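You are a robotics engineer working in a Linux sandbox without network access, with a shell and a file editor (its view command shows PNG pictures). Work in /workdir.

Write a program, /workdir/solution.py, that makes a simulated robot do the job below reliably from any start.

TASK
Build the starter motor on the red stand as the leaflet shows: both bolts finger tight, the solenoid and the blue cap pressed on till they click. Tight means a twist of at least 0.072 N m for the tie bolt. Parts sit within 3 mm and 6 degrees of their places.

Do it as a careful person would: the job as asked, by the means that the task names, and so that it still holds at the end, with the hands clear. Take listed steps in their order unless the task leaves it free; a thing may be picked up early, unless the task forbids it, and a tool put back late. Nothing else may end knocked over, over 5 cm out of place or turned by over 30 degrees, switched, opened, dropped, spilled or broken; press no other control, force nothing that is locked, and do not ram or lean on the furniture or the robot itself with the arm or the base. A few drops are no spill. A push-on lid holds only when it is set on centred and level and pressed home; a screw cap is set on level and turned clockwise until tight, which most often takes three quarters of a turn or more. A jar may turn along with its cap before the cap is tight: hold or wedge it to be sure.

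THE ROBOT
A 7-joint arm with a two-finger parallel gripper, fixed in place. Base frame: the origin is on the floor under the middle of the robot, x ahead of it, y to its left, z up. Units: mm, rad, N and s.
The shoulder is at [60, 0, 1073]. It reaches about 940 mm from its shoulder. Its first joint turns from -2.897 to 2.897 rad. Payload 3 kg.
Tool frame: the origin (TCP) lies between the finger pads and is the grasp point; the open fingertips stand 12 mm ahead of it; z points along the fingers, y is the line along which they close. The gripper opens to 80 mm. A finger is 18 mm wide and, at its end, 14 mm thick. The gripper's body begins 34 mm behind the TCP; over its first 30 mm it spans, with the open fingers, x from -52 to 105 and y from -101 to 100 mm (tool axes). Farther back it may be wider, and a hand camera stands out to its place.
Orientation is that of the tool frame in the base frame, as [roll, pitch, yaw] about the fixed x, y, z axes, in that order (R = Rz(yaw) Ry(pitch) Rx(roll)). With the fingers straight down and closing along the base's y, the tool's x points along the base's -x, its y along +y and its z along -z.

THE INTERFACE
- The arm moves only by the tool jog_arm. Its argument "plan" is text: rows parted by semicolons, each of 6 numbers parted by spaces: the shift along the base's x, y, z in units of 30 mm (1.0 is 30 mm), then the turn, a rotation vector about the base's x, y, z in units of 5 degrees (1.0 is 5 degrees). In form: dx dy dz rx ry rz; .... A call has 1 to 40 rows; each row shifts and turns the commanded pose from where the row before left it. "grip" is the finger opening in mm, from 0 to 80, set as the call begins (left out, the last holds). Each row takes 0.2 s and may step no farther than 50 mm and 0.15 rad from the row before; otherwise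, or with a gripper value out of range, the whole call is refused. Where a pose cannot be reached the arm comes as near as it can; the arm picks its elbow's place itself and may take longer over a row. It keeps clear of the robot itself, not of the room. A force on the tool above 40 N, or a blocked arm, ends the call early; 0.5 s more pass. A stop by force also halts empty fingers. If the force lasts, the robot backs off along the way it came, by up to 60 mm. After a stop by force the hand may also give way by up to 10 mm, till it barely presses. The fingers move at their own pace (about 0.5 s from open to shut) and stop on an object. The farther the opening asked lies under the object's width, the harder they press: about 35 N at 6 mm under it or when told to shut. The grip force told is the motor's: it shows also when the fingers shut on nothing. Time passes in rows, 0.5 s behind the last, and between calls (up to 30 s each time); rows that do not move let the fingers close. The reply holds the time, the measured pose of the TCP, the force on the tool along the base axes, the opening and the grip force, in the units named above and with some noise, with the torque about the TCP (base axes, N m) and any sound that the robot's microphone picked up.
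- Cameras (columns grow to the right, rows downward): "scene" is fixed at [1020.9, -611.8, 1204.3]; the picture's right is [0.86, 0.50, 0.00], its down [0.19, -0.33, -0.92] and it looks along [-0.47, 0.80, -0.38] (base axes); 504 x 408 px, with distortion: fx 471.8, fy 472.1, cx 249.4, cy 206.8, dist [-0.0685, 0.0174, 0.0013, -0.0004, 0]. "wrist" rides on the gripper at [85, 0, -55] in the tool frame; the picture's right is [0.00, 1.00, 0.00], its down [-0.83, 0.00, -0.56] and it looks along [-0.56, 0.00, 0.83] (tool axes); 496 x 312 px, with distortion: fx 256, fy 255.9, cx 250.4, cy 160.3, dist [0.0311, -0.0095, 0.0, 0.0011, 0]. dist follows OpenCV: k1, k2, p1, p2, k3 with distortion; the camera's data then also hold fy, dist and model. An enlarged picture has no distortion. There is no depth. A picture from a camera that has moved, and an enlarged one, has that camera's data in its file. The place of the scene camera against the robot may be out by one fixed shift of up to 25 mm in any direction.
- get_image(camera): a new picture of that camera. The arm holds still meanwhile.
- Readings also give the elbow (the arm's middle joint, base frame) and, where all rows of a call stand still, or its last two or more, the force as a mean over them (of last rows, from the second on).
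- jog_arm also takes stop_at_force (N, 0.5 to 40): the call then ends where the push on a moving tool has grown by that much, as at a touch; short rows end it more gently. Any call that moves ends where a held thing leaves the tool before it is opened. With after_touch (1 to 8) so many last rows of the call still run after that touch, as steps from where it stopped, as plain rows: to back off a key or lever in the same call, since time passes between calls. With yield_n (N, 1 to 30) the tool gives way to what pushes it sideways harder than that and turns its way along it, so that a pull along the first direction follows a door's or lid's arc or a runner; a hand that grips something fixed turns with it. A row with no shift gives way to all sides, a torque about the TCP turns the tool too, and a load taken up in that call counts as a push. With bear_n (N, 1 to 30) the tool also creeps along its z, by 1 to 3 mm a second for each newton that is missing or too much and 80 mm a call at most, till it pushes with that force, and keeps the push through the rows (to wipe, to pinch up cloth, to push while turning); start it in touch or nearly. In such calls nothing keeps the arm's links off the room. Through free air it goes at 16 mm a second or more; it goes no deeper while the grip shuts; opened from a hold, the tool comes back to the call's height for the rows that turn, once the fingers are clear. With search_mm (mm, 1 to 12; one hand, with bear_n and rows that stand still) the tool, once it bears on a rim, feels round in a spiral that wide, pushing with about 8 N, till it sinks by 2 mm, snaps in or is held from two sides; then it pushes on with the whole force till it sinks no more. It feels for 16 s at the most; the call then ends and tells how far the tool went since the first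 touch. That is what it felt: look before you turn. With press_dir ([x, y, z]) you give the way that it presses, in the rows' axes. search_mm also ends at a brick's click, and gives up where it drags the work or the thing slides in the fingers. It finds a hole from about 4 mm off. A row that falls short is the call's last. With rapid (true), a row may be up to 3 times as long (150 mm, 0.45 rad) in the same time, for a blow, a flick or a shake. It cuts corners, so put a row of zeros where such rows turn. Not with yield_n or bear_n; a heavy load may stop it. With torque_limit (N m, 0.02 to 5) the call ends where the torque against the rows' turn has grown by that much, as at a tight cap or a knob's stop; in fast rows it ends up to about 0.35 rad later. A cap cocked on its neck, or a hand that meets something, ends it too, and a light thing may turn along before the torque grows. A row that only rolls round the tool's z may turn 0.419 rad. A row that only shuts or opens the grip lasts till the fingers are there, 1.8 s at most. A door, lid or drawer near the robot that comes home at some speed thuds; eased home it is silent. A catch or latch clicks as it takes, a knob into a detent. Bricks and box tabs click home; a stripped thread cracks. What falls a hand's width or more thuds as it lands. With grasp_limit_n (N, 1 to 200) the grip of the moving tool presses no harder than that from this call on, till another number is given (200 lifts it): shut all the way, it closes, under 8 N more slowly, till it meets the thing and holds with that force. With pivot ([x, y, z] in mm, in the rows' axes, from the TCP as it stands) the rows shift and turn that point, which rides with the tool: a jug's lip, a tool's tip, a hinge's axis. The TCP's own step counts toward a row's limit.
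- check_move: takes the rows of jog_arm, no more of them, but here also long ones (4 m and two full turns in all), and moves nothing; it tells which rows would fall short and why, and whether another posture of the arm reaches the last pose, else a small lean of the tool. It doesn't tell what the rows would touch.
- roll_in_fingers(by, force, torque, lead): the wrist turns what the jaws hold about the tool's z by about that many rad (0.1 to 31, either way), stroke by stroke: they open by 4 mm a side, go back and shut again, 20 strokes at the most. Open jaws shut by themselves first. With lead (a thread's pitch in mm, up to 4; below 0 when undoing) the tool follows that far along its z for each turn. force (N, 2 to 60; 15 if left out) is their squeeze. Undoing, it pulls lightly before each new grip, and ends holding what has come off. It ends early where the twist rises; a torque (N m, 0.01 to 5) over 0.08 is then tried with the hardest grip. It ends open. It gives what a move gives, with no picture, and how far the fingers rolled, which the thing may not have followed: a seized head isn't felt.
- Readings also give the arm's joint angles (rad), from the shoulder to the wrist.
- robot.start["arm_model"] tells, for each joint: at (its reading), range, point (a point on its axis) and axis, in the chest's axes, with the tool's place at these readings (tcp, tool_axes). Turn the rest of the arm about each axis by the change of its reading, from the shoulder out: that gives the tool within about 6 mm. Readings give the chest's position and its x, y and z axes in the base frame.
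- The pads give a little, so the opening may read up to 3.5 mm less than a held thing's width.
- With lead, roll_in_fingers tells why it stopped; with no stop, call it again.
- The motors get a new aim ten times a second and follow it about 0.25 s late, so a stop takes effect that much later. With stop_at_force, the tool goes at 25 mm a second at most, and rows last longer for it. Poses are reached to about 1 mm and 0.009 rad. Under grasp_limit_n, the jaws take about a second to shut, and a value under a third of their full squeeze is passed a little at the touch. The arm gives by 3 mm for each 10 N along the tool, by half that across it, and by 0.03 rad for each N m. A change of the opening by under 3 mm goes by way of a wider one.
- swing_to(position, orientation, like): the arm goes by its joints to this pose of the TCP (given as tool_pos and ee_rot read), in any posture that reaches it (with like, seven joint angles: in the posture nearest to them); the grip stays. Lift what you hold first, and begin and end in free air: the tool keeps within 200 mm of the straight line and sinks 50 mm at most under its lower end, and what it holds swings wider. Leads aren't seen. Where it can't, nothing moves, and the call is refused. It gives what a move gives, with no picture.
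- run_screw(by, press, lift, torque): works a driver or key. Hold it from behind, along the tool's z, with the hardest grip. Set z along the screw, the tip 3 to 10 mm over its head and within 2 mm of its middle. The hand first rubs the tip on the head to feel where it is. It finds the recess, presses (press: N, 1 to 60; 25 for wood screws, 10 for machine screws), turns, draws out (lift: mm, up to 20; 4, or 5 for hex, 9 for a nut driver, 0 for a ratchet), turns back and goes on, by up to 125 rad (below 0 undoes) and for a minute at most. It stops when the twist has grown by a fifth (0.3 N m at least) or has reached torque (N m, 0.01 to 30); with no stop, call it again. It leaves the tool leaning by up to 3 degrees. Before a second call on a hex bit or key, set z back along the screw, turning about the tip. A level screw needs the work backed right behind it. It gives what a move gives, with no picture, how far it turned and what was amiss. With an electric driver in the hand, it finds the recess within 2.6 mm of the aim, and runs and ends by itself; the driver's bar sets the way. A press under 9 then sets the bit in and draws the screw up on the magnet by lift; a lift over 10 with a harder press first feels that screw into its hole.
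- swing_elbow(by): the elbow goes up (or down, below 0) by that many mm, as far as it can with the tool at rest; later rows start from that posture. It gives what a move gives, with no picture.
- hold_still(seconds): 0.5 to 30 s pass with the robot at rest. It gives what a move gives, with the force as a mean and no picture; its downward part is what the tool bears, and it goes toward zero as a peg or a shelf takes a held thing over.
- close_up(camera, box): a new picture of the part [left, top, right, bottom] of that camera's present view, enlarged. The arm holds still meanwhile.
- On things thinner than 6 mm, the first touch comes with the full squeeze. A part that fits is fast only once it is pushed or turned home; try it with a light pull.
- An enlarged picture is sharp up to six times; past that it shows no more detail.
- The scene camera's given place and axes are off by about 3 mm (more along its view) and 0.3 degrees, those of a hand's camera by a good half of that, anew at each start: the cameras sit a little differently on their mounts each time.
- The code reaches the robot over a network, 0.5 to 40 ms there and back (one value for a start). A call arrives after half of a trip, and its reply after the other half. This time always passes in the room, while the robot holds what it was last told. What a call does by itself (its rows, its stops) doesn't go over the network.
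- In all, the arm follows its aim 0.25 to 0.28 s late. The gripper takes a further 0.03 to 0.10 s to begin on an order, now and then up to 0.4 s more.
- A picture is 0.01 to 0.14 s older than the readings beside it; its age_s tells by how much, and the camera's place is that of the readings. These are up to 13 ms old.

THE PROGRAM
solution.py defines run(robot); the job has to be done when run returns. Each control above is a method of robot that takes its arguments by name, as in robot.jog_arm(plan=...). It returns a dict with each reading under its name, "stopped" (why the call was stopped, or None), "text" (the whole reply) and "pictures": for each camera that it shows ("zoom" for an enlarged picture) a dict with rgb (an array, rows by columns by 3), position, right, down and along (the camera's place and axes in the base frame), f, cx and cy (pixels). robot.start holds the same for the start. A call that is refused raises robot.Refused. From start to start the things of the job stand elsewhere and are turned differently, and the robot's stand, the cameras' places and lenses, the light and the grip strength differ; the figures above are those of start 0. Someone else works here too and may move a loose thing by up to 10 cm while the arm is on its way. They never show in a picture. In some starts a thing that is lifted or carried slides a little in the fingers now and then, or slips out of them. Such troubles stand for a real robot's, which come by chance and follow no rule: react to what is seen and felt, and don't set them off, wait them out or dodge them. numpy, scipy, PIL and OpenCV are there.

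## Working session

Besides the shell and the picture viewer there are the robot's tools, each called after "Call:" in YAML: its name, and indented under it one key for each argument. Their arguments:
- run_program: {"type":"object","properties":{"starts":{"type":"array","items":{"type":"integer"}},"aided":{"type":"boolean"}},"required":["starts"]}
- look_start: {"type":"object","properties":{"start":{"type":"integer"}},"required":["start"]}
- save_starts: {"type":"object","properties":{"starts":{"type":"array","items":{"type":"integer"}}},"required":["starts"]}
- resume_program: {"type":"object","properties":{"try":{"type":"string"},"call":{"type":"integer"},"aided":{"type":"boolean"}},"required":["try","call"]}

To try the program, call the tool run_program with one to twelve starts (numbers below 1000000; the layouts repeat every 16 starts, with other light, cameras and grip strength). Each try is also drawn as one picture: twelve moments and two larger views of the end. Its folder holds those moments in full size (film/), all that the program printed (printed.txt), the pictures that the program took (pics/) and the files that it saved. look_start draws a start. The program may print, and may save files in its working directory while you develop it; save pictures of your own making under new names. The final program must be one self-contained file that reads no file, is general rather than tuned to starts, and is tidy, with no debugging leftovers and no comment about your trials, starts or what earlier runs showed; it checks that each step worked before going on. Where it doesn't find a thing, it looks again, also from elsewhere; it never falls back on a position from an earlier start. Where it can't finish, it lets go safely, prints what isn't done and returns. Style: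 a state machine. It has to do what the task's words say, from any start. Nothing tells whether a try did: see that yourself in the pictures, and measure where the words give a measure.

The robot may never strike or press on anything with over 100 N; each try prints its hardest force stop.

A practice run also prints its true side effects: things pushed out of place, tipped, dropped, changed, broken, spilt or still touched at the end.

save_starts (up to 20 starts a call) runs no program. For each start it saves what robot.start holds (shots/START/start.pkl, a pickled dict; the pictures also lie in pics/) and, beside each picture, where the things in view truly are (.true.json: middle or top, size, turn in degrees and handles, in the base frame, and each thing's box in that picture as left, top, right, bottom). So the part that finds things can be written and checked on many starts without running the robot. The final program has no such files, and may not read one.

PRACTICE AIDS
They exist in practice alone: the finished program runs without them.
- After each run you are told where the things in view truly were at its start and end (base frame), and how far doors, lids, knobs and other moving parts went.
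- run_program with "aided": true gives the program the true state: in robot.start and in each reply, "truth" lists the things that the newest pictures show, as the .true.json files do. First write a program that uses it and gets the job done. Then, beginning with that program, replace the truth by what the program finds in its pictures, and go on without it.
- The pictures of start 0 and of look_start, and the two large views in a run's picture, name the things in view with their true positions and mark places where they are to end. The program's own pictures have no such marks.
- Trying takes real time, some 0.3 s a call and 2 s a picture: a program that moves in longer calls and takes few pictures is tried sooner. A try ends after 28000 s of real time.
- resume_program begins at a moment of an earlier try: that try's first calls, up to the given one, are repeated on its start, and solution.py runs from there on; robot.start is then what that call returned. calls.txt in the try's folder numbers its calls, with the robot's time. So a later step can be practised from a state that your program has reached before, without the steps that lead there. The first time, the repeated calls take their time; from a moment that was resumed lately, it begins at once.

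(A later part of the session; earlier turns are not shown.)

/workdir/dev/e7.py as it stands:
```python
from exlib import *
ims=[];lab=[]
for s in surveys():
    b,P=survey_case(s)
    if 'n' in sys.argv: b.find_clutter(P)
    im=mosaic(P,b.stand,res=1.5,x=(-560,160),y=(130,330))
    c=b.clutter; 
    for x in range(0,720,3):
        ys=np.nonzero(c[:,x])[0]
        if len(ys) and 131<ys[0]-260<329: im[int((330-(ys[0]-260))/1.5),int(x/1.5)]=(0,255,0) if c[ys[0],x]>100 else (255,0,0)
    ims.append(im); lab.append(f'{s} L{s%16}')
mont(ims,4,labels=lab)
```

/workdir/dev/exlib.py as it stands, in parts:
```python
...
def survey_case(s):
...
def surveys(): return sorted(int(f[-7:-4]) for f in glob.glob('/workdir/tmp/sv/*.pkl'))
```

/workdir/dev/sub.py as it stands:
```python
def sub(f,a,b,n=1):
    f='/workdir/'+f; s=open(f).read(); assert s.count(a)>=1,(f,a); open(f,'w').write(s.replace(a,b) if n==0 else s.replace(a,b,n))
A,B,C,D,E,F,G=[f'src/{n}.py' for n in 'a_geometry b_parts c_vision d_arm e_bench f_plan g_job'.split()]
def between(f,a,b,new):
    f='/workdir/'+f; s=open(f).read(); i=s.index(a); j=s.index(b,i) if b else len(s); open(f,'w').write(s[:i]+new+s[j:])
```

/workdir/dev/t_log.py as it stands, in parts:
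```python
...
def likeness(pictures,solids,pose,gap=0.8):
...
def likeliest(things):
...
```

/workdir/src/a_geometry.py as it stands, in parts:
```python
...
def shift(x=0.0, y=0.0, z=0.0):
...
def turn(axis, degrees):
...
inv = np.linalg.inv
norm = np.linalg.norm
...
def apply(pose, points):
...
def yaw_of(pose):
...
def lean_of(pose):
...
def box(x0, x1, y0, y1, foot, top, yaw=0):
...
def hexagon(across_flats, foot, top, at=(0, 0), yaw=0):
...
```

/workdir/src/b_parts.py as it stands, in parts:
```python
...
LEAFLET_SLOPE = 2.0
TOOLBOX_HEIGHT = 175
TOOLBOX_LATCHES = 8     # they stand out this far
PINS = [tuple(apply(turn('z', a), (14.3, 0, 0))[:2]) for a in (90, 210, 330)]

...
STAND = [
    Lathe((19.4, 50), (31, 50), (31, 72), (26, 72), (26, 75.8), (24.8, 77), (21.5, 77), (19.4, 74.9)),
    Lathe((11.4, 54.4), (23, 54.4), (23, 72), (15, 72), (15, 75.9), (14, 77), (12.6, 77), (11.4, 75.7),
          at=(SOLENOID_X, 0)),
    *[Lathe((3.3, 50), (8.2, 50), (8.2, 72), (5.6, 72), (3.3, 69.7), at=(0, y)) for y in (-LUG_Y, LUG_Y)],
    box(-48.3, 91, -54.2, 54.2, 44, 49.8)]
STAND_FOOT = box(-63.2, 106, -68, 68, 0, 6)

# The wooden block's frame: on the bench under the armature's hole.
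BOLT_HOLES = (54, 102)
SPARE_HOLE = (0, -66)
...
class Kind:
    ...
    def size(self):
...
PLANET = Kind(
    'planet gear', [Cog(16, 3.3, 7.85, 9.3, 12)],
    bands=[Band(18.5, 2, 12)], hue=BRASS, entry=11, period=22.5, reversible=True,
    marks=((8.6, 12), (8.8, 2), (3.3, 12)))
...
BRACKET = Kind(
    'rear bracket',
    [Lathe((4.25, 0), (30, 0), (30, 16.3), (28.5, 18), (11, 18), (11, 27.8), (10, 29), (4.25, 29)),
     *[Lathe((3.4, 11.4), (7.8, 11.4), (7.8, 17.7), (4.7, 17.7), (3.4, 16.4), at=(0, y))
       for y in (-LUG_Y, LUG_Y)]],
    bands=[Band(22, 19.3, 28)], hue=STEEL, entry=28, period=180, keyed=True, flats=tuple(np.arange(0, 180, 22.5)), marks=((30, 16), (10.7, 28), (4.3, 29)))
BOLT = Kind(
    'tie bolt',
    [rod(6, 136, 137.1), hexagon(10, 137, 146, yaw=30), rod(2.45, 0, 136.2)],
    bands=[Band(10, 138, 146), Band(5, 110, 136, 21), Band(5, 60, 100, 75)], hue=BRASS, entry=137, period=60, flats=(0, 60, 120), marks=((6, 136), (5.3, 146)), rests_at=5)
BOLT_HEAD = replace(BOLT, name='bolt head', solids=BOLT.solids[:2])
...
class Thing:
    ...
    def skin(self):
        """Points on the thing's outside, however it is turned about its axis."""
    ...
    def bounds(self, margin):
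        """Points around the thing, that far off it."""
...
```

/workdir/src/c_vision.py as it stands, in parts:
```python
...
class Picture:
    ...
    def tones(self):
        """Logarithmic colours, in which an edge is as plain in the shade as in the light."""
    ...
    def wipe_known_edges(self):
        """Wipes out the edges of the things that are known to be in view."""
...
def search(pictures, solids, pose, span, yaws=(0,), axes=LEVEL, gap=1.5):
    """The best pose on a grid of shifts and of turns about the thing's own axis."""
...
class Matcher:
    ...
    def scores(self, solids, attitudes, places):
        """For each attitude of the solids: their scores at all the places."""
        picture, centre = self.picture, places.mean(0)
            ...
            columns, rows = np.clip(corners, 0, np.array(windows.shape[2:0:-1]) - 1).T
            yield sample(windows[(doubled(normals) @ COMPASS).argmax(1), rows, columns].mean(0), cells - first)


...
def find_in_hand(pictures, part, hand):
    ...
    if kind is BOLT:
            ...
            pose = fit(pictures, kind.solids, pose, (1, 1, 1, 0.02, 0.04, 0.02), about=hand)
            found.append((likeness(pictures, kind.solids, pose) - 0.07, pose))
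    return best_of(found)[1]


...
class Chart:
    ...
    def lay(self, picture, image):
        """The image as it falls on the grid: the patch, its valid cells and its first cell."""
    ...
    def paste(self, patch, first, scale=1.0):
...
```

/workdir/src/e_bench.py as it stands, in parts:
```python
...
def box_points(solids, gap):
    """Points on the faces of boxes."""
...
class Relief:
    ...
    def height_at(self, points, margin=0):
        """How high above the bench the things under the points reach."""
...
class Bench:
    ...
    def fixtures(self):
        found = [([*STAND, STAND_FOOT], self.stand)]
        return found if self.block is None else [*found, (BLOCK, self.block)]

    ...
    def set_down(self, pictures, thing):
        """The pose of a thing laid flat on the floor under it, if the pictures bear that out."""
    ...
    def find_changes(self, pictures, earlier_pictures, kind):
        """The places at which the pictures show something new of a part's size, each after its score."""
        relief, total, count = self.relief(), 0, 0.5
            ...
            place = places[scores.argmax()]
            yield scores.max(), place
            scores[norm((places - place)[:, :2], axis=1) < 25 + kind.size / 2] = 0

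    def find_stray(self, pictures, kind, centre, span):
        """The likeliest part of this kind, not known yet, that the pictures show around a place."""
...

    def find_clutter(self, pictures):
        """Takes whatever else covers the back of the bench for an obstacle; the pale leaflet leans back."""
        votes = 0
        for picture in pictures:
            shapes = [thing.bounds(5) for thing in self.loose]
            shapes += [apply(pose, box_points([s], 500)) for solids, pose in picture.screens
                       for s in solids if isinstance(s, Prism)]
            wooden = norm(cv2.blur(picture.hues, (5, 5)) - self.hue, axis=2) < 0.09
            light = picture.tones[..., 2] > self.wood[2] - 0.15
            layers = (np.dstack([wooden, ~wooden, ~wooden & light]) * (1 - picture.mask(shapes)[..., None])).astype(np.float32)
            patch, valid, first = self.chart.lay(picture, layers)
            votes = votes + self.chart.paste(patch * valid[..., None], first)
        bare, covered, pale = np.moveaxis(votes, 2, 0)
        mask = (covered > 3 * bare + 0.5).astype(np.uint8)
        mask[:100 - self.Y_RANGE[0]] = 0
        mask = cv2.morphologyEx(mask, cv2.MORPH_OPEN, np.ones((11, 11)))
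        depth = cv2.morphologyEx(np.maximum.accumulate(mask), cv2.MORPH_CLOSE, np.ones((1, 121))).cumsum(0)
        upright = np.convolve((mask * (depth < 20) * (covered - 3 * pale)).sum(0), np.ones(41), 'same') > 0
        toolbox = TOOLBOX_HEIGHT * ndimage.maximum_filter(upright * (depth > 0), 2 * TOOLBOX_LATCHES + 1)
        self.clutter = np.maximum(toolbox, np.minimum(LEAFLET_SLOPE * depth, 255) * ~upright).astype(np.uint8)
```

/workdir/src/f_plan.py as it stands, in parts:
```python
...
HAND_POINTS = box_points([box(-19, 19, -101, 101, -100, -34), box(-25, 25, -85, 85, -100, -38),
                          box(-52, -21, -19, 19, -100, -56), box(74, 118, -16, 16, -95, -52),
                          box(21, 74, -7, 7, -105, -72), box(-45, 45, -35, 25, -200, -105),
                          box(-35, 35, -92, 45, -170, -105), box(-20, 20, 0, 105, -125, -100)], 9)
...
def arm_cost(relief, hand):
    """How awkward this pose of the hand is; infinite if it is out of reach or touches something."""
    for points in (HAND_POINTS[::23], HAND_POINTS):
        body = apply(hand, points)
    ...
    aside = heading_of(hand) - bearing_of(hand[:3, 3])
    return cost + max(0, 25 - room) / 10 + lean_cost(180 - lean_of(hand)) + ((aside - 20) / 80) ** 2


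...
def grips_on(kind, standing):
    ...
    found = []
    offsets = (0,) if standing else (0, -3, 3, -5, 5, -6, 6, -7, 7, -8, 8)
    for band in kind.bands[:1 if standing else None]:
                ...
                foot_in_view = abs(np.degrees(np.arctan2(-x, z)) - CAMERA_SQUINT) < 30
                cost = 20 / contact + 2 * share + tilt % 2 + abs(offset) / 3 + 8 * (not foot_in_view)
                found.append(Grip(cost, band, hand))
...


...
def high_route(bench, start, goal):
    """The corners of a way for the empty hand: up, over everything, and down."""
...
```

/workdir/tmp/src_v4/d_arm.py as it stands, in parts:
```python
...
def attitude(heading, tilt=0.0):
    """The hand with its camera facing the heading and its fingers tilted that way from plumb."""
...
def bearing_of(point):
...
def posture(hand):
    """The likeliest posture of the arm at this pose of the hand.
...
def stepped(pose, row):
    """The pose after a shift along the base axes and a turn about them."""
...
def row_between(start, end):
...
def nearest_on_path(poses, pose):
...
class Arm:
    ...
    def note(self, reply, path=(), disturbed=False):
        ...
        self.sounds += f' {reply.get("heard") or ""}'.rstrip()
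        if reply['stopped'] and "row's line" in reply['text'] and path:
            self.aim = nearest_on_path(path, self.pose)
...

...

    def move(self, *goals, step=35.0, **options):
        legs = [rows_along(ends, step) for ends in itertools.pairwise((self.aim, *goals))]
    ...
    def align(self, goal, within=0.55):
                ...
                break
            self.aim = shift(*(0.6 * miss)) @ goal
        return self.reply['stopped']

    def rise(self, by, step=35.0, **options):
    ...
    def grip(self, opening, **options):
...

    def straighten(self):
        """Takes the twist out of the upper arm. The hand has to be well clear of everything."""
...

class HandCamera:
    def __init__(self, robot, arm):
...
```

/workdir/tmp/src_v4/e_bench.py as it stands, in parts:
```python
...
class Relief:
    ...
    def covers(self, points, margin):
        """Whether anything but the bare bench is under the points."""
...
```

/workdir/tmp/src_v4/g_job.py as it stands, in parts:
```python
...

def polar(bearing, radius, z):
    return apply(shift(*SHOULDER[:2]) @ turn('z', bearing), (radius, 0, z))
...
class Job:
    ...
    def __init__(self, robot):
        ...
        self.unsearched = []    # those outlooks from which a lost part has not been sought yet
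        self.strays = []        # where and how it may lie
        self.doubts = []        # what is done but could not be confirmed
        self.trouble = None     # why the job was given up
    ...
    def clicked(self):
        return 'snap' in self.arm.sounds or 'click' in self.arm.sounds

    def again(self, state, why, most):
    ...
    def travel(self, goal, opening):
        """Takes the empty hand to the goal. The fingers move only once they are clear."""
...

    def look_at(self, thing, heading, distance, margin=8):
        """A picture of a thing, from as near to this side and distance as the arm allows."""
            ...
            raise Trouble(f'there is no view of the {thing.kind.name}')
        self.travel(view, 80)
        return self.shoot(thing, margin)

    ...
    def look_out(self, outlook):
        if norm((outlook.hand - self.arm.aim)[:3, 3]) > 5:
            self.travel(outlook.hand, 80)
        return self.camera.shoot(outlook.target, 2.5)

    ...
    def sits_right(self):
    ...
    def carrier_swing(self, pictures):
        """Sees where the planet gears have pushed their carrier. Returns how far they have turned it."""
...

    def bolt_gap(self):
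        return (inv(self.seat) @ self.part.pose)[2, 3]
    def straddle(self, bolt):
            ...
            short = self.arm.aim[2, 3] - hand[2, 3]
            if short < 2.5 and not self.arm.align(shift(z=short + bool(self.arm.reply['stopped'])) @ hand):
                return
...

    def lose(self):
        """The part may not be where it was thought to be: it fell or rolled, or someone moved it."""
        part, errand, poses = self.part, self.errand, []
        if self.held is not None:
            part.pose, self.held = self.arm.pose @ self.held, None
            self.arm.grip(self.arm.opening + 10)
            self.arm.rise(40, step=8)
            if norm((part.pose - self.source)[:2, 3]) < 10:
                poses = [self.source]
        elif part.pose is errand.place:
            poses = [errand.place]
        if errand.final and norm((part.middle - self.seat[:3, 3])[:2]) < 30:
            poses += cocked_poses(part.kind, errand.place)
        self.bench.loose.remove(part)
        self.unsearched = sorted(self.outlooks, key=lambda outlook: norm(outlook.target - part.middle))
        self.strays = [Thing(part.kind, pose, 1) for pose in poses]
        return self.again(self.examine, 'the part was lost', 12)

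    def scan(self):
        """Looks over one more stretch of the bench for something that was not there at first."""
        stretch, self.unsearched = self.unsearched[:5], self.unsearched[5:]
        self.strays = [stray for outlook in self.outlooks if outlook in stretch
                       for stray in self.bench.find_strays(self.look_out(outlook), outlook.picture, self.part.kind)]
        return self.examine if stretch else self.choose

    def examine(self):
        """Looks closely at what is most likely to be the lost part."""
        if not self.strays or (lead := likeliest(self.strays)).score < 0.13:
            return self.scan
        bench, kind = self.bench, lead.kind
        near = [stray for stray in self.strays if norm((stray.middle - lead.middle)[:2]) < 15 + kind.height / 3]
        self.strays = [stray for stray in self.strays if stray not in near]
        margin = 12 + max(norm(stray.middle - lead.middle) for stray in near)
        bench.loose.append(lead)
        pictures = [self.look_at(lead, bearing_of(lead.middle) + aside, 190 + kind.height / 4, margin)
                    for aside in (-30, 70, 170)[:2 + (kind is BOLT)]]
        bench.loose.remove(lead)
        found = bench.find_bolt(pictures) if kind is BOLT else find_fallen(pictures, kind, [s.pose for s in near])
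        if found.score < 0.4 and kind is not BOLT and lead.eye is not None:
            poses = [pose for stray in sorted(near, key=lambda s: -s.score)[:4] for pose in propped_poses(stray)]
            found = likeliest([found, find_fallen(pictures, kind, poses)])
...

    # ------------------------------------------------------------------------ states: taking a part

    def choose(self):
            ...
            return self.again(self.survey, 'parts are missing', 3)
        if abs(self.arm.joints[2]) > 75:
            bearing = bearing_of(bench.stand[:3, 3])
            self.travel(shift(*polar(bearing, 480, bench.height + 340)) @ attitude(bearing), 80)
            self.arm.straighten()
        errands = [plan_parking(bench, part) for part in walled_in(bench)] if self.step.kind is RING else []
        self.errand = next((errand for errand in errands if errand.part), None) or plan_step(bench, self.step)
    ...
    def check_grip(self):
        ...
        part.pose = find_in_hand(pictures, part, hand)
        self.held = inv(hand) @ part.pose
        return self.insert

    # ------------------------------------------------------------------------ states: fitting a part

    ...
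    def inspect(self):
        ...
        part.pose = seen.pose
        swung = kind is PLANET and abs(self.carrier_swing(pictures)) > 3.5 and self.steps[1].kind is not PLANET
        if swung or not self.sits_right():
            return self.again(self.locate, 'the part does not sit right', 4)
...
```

View /workdir/tmp/m.png

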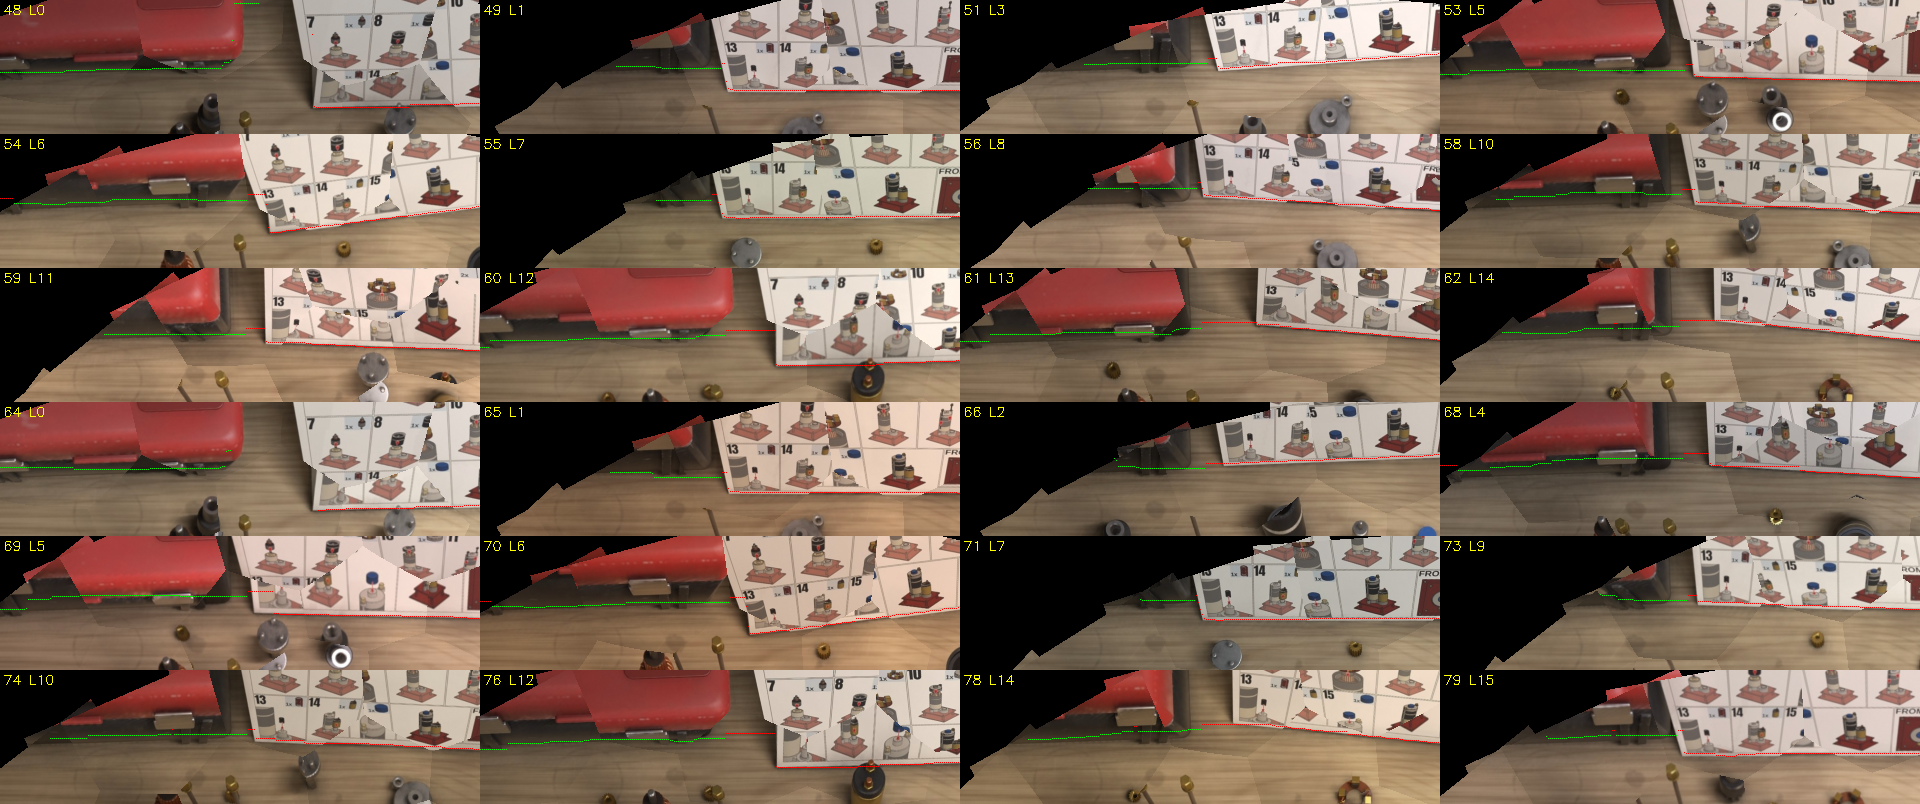

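```bash
cd /workdir/dev && python3 - <<'E'
from sub import *
between(E,'    def find_clutter',None,'''    def find_clutter(self, pictures):
        """Takes whatever else covers the back of the bench for an obstacle.

        The pale leaflet leans back; the dark toolbox rises straight from its foot.
        """
        votes = 0
        for picture in pictures:
            shapes = [thing.bounds(5) for thing in self.loose]
            shapes += [apply(pose, box_points([s], 500)) for solids, pose in picture.screens
                       for s in solids if isinstance(s, Prism)]
            wooden = norm(cv2.blur(picture.hues, (5, 5)) - self.hue, axis=2) < 0.09
            light = picture.tones[..., 2] > self.wood[2] - 0.15
            layers = np.dstack([wooden, ~wooden, ~wooden & light]) * (1 - picture.mask(shapes)[..., None])
            patch, valid, first = self.chart.lay(picture, np.dstack([layers, picture.tones[..., 0]]))
            patch[..., 3] = -np.gradient(patch[..., 3], axis=0) * patch[..., :2].sum(2)
            votes = votes + self.chart.paste(patch * valid[..., None], first)
        bare, covered, pale, darkening = np.moveaxis(votes, 2, 0)
        mask = (covered > 3 * bare + 0.5).astype(np.uint8)
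        mask[:100 - self.Y_RANGE[0]] = 0
        mask = cv2.morphologyEx(mask, cv2.MORPH_OPEN, np.ones((11, 11)))
        depth = cv2.morphologyEx(np.maximum.accumulate(mask), cv2.MORPH_CLOSE, np.ones((1, 121))).cumsum(0)
        upright = np.convolve((mask * (depth < 20) * (covered - 3 * pale)).sum(0), np.ones(41), 'same') > 0
        upright &= depth.any(0)
        self.clutter = np.minimum(LEAFLET_SLOPE * depth, 255).astype(np.uint8)
        if upright.any():
            first = int(np.median((depth[:, upright] > 0).argmax(0))) - 25
            foot = first + darkening[first:first + 28, upright].sum(1).argmax()
            self.clutter[:, upright] = 0
            self.clutter[foot:, ndimage.maximum_filter(upright, 21)] = TOOLBOX_HEIGHT


''')
sub(B,"TOOLBOX_HEIGHT = 175\nTOOLBOX_LATCHES = 8     # they stand out this far\n","TOOLBOX_HEIGHT = 200\n")
sub(B,"STAND_FOOT = box(-63.2, 106, -68, 68, 0, 6)\n","""STAND_FOOT = box(-63.2, 106, -68, 68, 0, 6)
STAND_SCREWS = [hexagon(7.6, z, z + 3, (21.4 + i * x, j * y), 30)
                for x, y, z in ((60.8, 45.6, 50), (76.7, 60, 6)) for i in (-1, 1) for j in (-1, 1)]
""")
sub(E,"[*STAND, STAND_FOOT]","[*STAND, STAND_FOOT, *STAND_SCREWS]")
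E
sed -i "s|lab.append(f'{s} L{s%16}')|lab.append(f'{s} L{s%16} {(np.diff(c.astype(int),axis=0)>150).any(1).argmax()-259}')|" e7.py; python3 e7.py n
```

```text
(no output)
```

View /workdir/tmp/m.png

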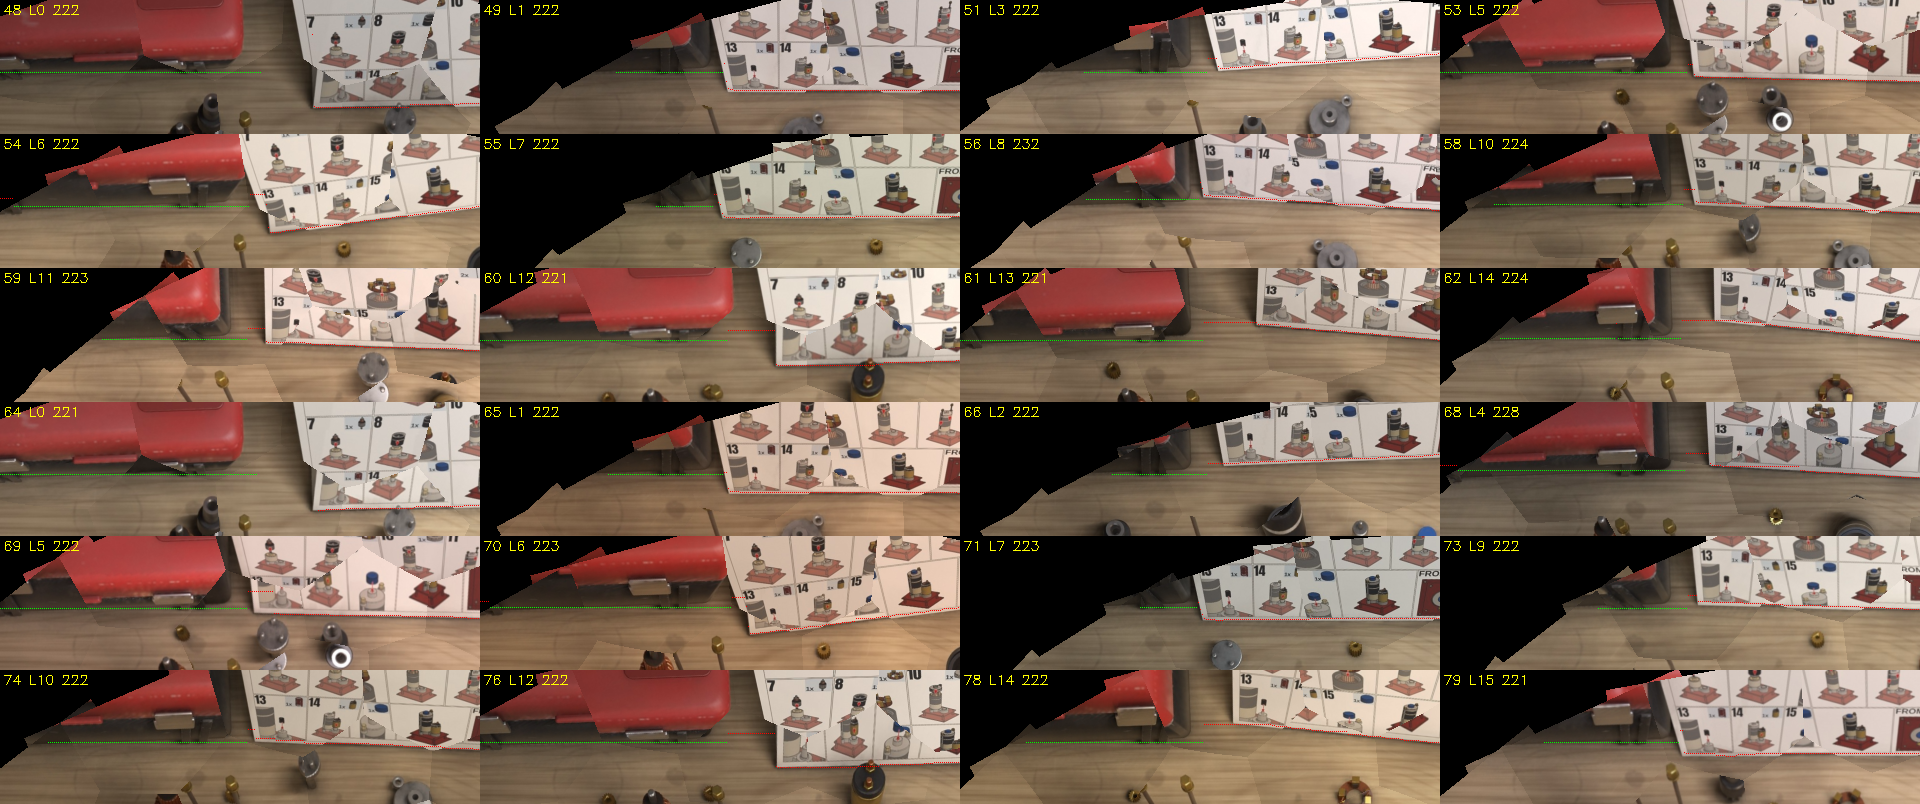

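```bash
cd /workdir/dev && python3 - <<'E'
from sub import *
sub(E,"foot = first + darkening[first:first + 28, upright].sum(1).argmax()","foot = first + darkening[first:first + 28, upright].sum(1).argmax() + TOOLBOX_SHADOW")
sub(B,"TOOLBOX_HEIGHT = 200\n","TOOLBOX_HEIGHT = 200\nTOOLBOX_SHADOW = 4      # at its foot\n")
# arm
between(D,"        if reply['stopped'] and \"row's line\"","    def move(",'''        self.stopped = reply['stopped']
        if path and not self.stopped and norm((self.pose - self.aim)[:3, 3]) > 15:
            self.stopped = 'the hand did not get there'
        if self.stopped and "row's line" in reply['text'] and path:
            self.aim = nearest_on_path(path, self.pose)
        elif disturbed or self.stopped:
            self.aim, self.samples = self.pose.copy(), int(norm(self.force) < 3)
        elif norm(self.force) < 5:
            self.samples = min(self.samples + 1, 12)
            self.aim = stepped(self.aim, row_between(self.aim, self.pose) / self.samples)
        return self.stopped

    def follow(self, poses, **options):
        """Runs through the poses, a row each. Returns why it stopped early, if it did."""
        for first in range(0, len(poses), 40):
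            path = [self.aim, *poses[first:first + 40]]
            rows = [row_between(*pair) / np.repeat((30, np.radians(5)), 3) for pair in itertools.pairwise(path)]
            plan = '; '.join(' '.join(f'{value:.5f}' for value in row) for row in rows)
            self.aim = path[-1]
            if self.note(self.robot.jog_arm(plan=plan, **options), path):
                break
        return self.stopped

''')
sub(D,"            self.aim = shift(*(0.6 * miss)) @ goal\n        return self.reply['stopped']","            self.aim = shift(*(0.6 * miss)) @ goal\n        return self.stopped")
between(D,"    def straighten(self)","class HandCamera",'''    def is_twisted(self):
        return lean_of(self.pose) > 140 and (abs(self.joints[2]) > 75 or abs(self.joints[4]) > 100)

    def straighten(self, goal):
        """Swings to the goal in a plain posture. The hand has to be well clear of everything."""
        plain = np.radians([bearing_of(goal[:3, 3]), 0, 0, 130, 0, 50, 0])
        orientation = Rotation.from_matrix(goal[:3, :3]).as_euler('xyz')
        self.note(self.robot.swing_to(position=goal[:3, 3].tolist(), orientation=orientation.tolist(),
                                      like=plain.tolist()), disturbed=True)


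''')
sub(G,"arm.reply['stopped']","arm.stopped",0)
sub(G,'''        if abs(self.arm.joints[2]) > 75:
            bearing = bearing_of(bench.stand[:3, 3])
            self.travel(shift(*polar(bearing, 480, bench.height + 340)) @ attitude(bearing), 80)
            self.arm.straighten()
''','')
sub(G,'''    def look_at(self''','''    def untwist(self):
        """Takes a twist out of the arm, high above the bench."""
        if self.arm.is_twisted():
            bearing = bearing_of(self.bench.stand[:3, 3])
            clear = shift(*polar(bearing, 480, self.bench.height + 340)) @ attitude(bearing)
            self.arm.move(*high_route(self.bench, self.arm.aim, clear))
            if self.arm.pose[2, 3] < clear[2, 3] - 40:
                raise Bump
            self.arm.straighten(clear)

    def look_at(self''')
sub(G,"        self.travel(view, 80)\n","        self.untwist()\n        self.travel(view, 80)\n")
sub(G,"            self.travel(outlook.hand, 80)\n","            self.untwist()\n            self.travel(outlook.hand, 80)\n")
sub(G,"        return 'snap' in self.arm.sounds or 'click' in self.arm.sounds","        heard = self.arm.sounds.split('pop')[-1]    # with a pop, a catch comes undone\n        return 'snap' in heard or 'click' in heard")
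between(G,"    def lose(self)","    # ------------------------------------------------------------------------ states: taking",'''    def lose(self):
        """The part may not be where it was thought to be: it fell or rolled, or someone moved it."""
        part, errand = self.part, self.errand
        poses = [shift(z=part.kind.entry / 2 * errand.final) @ errand.place]
        if self.held is not None:
            part.pose, self.held = self.arm.pose @ self.held, None
            self.arm.grip(self.arm.opening + 10)
            self.arm.rise(40, step=8)
            poses.append(self.source)
        self.leads = [Thing(part.kind, pose, SURE_LEAD if norm((pose - part.pose)[:2, 3]) < 30 else GOOD_LEAD)
                      for pose in poses]
        self.followed = []
        self.bench.loose.remove(part)
        self.unsearched = sorted(self.outlooks, key=lambda outlook: norm(outlook.target - part.middle))
        return self.again(self.examine if likeliest(self.leads).score == SURE_LEAD else self.scan, 'the part was lost', 12)

    def scan(self):
        """Looks over one more stretch of the bench for something that was not there at first."""
        if not self.unsearched:
            return self.choose
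        stretch = sorted(self.unsearched[:5], key=self.outlooks.index)
        pictures = [self.look_out(outlook) for outlook in stretch]
        self.leads += self.bench.find_changes(pictures, [outlook.picture for outlook in stretch], self.part.kind)
        self.unsearched = self.unsearched[5:]
        return self.examine

    def examine(self):
        """Looks closely at what is most likely to be the lost part, and then again from other sides."""
        bench, kind = self.bench, self.part.kind
        leads = [lead for lead in self.leads if lead.score >= (GOOD_LEAD if self.unsearched else FAINT_LEAD)
                 and all(norm(lead.middle - other.middle) > 20 for other in self.followed)]
        if not leads:
            return self.scan
        found, pictures = likeliest(leads), []
        self.followed.append(found)
        for sides, margin, span, least in (((-45, 75), 25 + kind.size / 2 - kind.radius, 25 + kind.size / 4, 0.17),
                                           ((150, 15), 15, 5 + kind.size / 4, 0.27)):
            pictures = pictures[:1] + [
                self.look_at(found, bearing_of(found.middle) + side, 200 + kind.height / 2, margin) for side in sides]
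            for picture in pictures:
                picture.wipe_known_edges()
            found = bench.find_stray(pictures, kind, found.middle, span)
            if found.score < least:
                return self.examine
        self.part.pose, self.part.balked = bench.set_down(pictures, found), []
        bench.loose.append(self.part)
        return self.inspect if self.errand.final and self.sits_right() else self.choose

''')
sub(G,"        self.strays = []        # where and how it may lie\n","        self.leads = []         # where it may be\n        self.followed = []      # and where it is not\n")
sub(G,"def polar(","SURE_LEAD, GOOD_LEAD, FAINT_LEAD = 99, 1.5, 0.6     # scores of the places at which a lost part may be\n\n\ndef polar(")
sub(E,"            yield scores.max(), place\n","            yield Thing(kind, shift(*place) @ shift(z=-kind.height / 2), scores.max())\n")
sub(E,"The places at which the pictures show something new of a part's size, each after its score.","Leads to a lost part: the places at which the pictures show something new of its size.")
sub(C,"rows, columns].mean(0), cells - first)","rows, columns].sum(0), cells - first) / (len(rows) + 1)")
# bolt lug, spin
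sub(G,'''        swung = kind is PLANET and abs(self.carrier_swing(pictures)) > 3.5 and self.steps[1].kind is not PLANET
        if swung or not self.sits_right():''','''        swung = kind is PLANET and abs(self.carrier_swing(pictures)) > 3.5 and self.steps[1].kind is not PLANET
        if swung or not self.sits_right() or kind is BOLT_HEAD and abs(self.bracket_swing(pictures)) > 7:''')
sub(G,'''    def bolt_gap(self):''','''    def bracket_swing(self, pictures):
        """How far a bolt has pushed the bracket's lug aside, instead of going through it."""
        pose = next(thing.pose for thing in self.bench.fitted if thing.kind is BRACKET)
        for picture in pictures:
            picture.screens[1:] = (BOLT.solids, self.part.pose), (BRACKET.solids[:1], pose)
        return yaw_of(inv(pose) @ search(pictures, BRACKET.solids[1:], pose, 1, range(-24, 25, 2)))

    def bolt_gap(self):''')
sub(G,'''        self.held = inv(hand) @ part.pose
        return self.insert''','''        self.held = inv(hand) @ part.pose
        if not kind.keyed:
            self.errand.place = self.errand.place @ turn('z', yaw_of(inv(self.errand.place) @ part.pose))
        return self.insert''')
sub(C,"found.append((likeness(pictures, kind.solids, pose) - 0.07, pose))","found.append((likeness(pictures, kind.solids, pose) - 0.05 - 0.006 * lean_of(inv(part.pose) @ pose), pose))")
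# planner
sub(F,'''    for points in (HAND_POINTS[::23], HAND_POINTS):''','''    if lean_of(hand) < 100:
        return np.inf
    for points in (HAND_POINTS[::23], HAND_POINTS):''')
sub(F,"max(0, 25 - room) / 10 +","max(0, 25 - room) ** 2 / 100 +")
sub(F,"offsets = (0,) if standing else","offsets = (0, -3, 3, -5, 5) if standing else")
sub(F,"abs(offset) / 3 + 8","abs(offset) * (3 if standing else 0.33) + 8")
E
cat p5.py; cat p6.py; sed -n 1,30p maps.py
```

```text
from p1 import *
for l in map(int,sys.argv[1:]):
    b=first_bench(l); t0=time.time()
    for st in LEAFLET:
        if st.kind is RING:
            for t in list(walled_in(b)):
                e=plan_parking(b,t); print(l,'walled',t.kind.name,desc(b,e))
                if e.part: t.pose=e.place
        for _ in range(3):
            e=plan_step(b,st); t=e.part
            if e.cost>24 or not e.final: print(l,st.kind.name,t and (t.kind.name,apply(inv(b.stand),t.pose[:3,3])[:2].round()),desc(b,e),e.final)
            if not t: t=next(t for t in b.loose if t.kind is st.kind); break
            t.pose=e.place
            if e.final: break
        t.pose=b.stand@shift(*st.seat); b.loose.remove(t); b.fitted.append(t)
    print(l,'t',round(time.time()-t0))
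from p1 import *
rng=np.random.default_rng(int(sys.argv[1])); N=int(sys.argv[2]); idx=list(map(int,sys.argv[3:]))
def at_step(l,i):
    b=first_bench(l)
    for st in LEAFLET[:i]:
        t=next(t for t in b.loose if t.kind is st.kind); t.pose=b.stand@shift(*st.seat); b.loose.remove(t); b.fitted.append(t)
    return b
for i in idx:
  st=LEAFLET[i]; k=st.kind
  for rest in [r for r in k.rests if lean_of(r)>1]:
    for _ in range(N):
        l=rng.integers(16); b=at_step(l,i); t=next(t for t in b.loose if t.kind is k); p0=t.pose[:3,3].copy(); R=b.relief(t)
        while True:
            p=p0+(b.stand[:3,3]-p0)*rng.random()+rng.normal(size=3)*60; p[2]=b.height
            t.pose=shift(*p)@turn('z',rng.random()*360)@rest@turn('z',rng.random()*360 if k is not CARRIER else 30)
            if not R.covers(t.skin(),0): break
        out=f'{k.name} L{l} lean {lean_of(rest):.0f} at {apply(inv(b.stand),t.middle)[:2].round()} dir {yaw_of(inv(b.stand)@t.pose@turn("y",-90)):.0f}:'; t0=time.time()
        for _ in range(4):
            e=plan_step(b,st)
            if not e.part: out+=' NONE'; break
            e.part.parked+=bool(e.band); out+=f' [{"fit" if e.final else "park "+e.part.kind.name[-5:]+str(round(lean_of(e.place))) if e.band else ("drag" if e.drags else "push")+str((inv(b.stand)@(e.place-e.part.pose))[:2,3].round())} c{e.cost:.0f} w{e.band and e.band.width} z{e.grip[2,3]:.0f} {180-lean_of(e.part.pose@e.grip):.0f}>{180-lean_of(e.place@e.grip):.0f}]'
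            e.part.pose=e.place
            if e.final or round(lean_of(e.place),1) in (70,62,95): break
        print(out,round(time.time()-t0),flush=True)
from snap import *
RUNS={0:(24,32),1:(23,17),2:(24,34),3:(24,35),4:(23,4),5:(24,37),6:(24,38),7:(24,39),8:(24,40),9:(23,25),10:(24,42),11:(24,43),12:(24,44),13:(24,45)}
KN={k.name:k for k in KINDS}
def first_bench(l):
    S,B,L,C=pickle.load(open('/workdir/dev/benches2.pkl','rb'))[l]; b=Bench(S); b.block=B; b.clutter=C; b.loose=[Thing(KN[n],T) for n,T in L]; return b
def draw(b,sc=0.42):
    X=np.stack(np.broadcast_arrays(np.arange(-520,660,1/sc)[None],np.arange(339,-260,-1/sc)[:,None],0),-1)
    h=-b.relief().gap(apply(b.stand,X),0)
    im=cv2.applyColorMap(np.clip(h*1.3,0,255).astype(np.uint8),cv2.COLORMAP_TURBO)[...,::-1].copy()
    for t in b.loose:
        p=apply(inv(b.stand),t.pose[:3,3]); 
        if t.kind not in(BOLT,ARMATURE): cv2.putText(im,t.kind.name.split()[-1][:4] if t.kind not in (RING,BRUSHES) else t.kind.name[:4],(int((p[0]+520)*sc)+5,int((339-p[1])*sc)),0,0.35,(255,255,255),1)
    im[-1]=255; im[:,-1]=255
    return im
if __name__=='__main__':
    B={l:first_bench(l) for l in range(16)}
    mont([draw(b,0.32) for b in B.values()],4,labels=[f'{l} sh={apply(inv(b.stand),SHOULDER)[:2].round()} n={len(b.loose)}' for l,b in B.items()])
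```

```bash
cd /workdir/dev && python3 - <<'E'
from sub import *
sub(G,'''        poses = [shift(z=part.kind.entry / 2 * errand.final) @ errand.place]
''','''        poses = (shift(z=part.kind.entry / 2 * errand.final) @ errand.place,
                 part.pose if self.held is None else self.source)
''')
sub(G,"            poses.append(self.source)\n","")
sub('dev/p6.py',"not R.covers(t.skin(),0)","R.height_at(t.skin()).max()<0.5")
E
cat > mkb3.py <<'E'
from exlib import *
out={}
for s in surveys():
    b,P=survey_case(s); b.find_clutter(P); out[s%16]=(b.stand,b.block,[(t.kind.name,t.pose) for t in b.loose],b.clutter)
pickle.dump(out,open('benches2.pkl','wb')); print({l:len(v[2]) for l,v in out.items()})
E
python3 mkb3.py; export OMP_NUM_THREADS=1 OPENBLAS_NUM_THREADS=1; (timeout 500 python3 p5.py 5 0 1 2 3 4 6 7 > ../tmp/e0.txt 2>&1 &  timeout 500 python3 p5.py 13 8 9 10 11 12 14 15 > ../tmp/e1.txt 2>&1; wait); cat ../tmp/e0.txt ../tmp/e1.txt | cut -c1-200
```

```text
{0: 17, 1: 17, 3: 17, 5: 17, 6: 17, 7: 17, 8: 17, 10: 17, 11: 17, 12: 17, 13: 17, 14: 17, 2: 17, 4: 17, 9: 17, 15: 17}
5 planet gear ('armature', array([-285.,   63.])) c=29 tilt=-0 hd=32 roll=0 aside=0 z=90 op=14 False
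5 planet gear ('planet gear', array([-285.,  180.])) c=47 tilt=5 hd=-9 roll=0 aside=24 z=18 op=62 True
5 t 84
0 t 19
1 t 19
2 pinion drive ('pinion drive', array([-322.,  126.])) c=38 tilt=25 hd=-13 roll=6 aside=0 z=67 op=14 True
2 planet gear ('planet gear', array([-414.,   79.])) c=33 tilt=-25 hd=191 roll=0 aside=-24 z=20 op=62 True
2 solenoid core ('solenoid core', array([ 38., 112.])) c=26 tilt=35 hd=102 roll=0 aside=0 z=47 op=14 True
2 t 31
3 rear bracket ('rear bracket', array([ -6., 139.])) c=25 tilt=-5 hd=46 roll=0 aside=0 z=32 op=14 True
3 t 21
4 t 23
6 bearing disc ('bearing disc', array([466.,  16.])) c=25 tilt=20 hd=5 roll=0 aside=0 z=22 op=14 True
6 t 21
7 t 21
13 planet gear ('planet gear', array([-329.,  172.])) c=28 tilt=10 hd=-42 roll=0 aside=0 z=15 op=14 True
13 t 27
8 planet gear ('planet gear', array([-354.,   33.])) c=25 tilt=-5 hd=52 roll=0 aside=24 z=15 op=62 True
8 t 22
9 t 20
10 planet gear ('planet gear', array([-210.,  138.])) c=36 tilt=-0 hd=147 roll=0 aside=24 z=17 op=62 True
10 t 25
11 planet gear ('planet gear', array([28., 88.])) c=30 tilt=-0 hd=152 roll=0 aside=0 z=20 op=14 True
11 t 24
12 planet gear ('planet gear', array([-215.,  141.])) c=36 tilt=-0 hd=153 roll=0 aside=24 z=17 op=62 True
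12 walled solenoid can c=27 tilt=-0 hd=37 roll=0 aside=0 z=49 op=14
12 t 29
14 planet gear ('armature', array([-285.,   64.])) c=29 tilt=-0 hd=30 roll=0 aside=0 z=90 op=14 False
14 planet gear ('planet gear', array([-298.,  140.])) c=42 tilt=5 hd=-3 roll=0 aside=0 z=18 op=14 True
14 t 63
15 walled brush ring c=37 tilt=-0 hd=148 roll=0 aside=0 z=18 op=14
15 t 21
```

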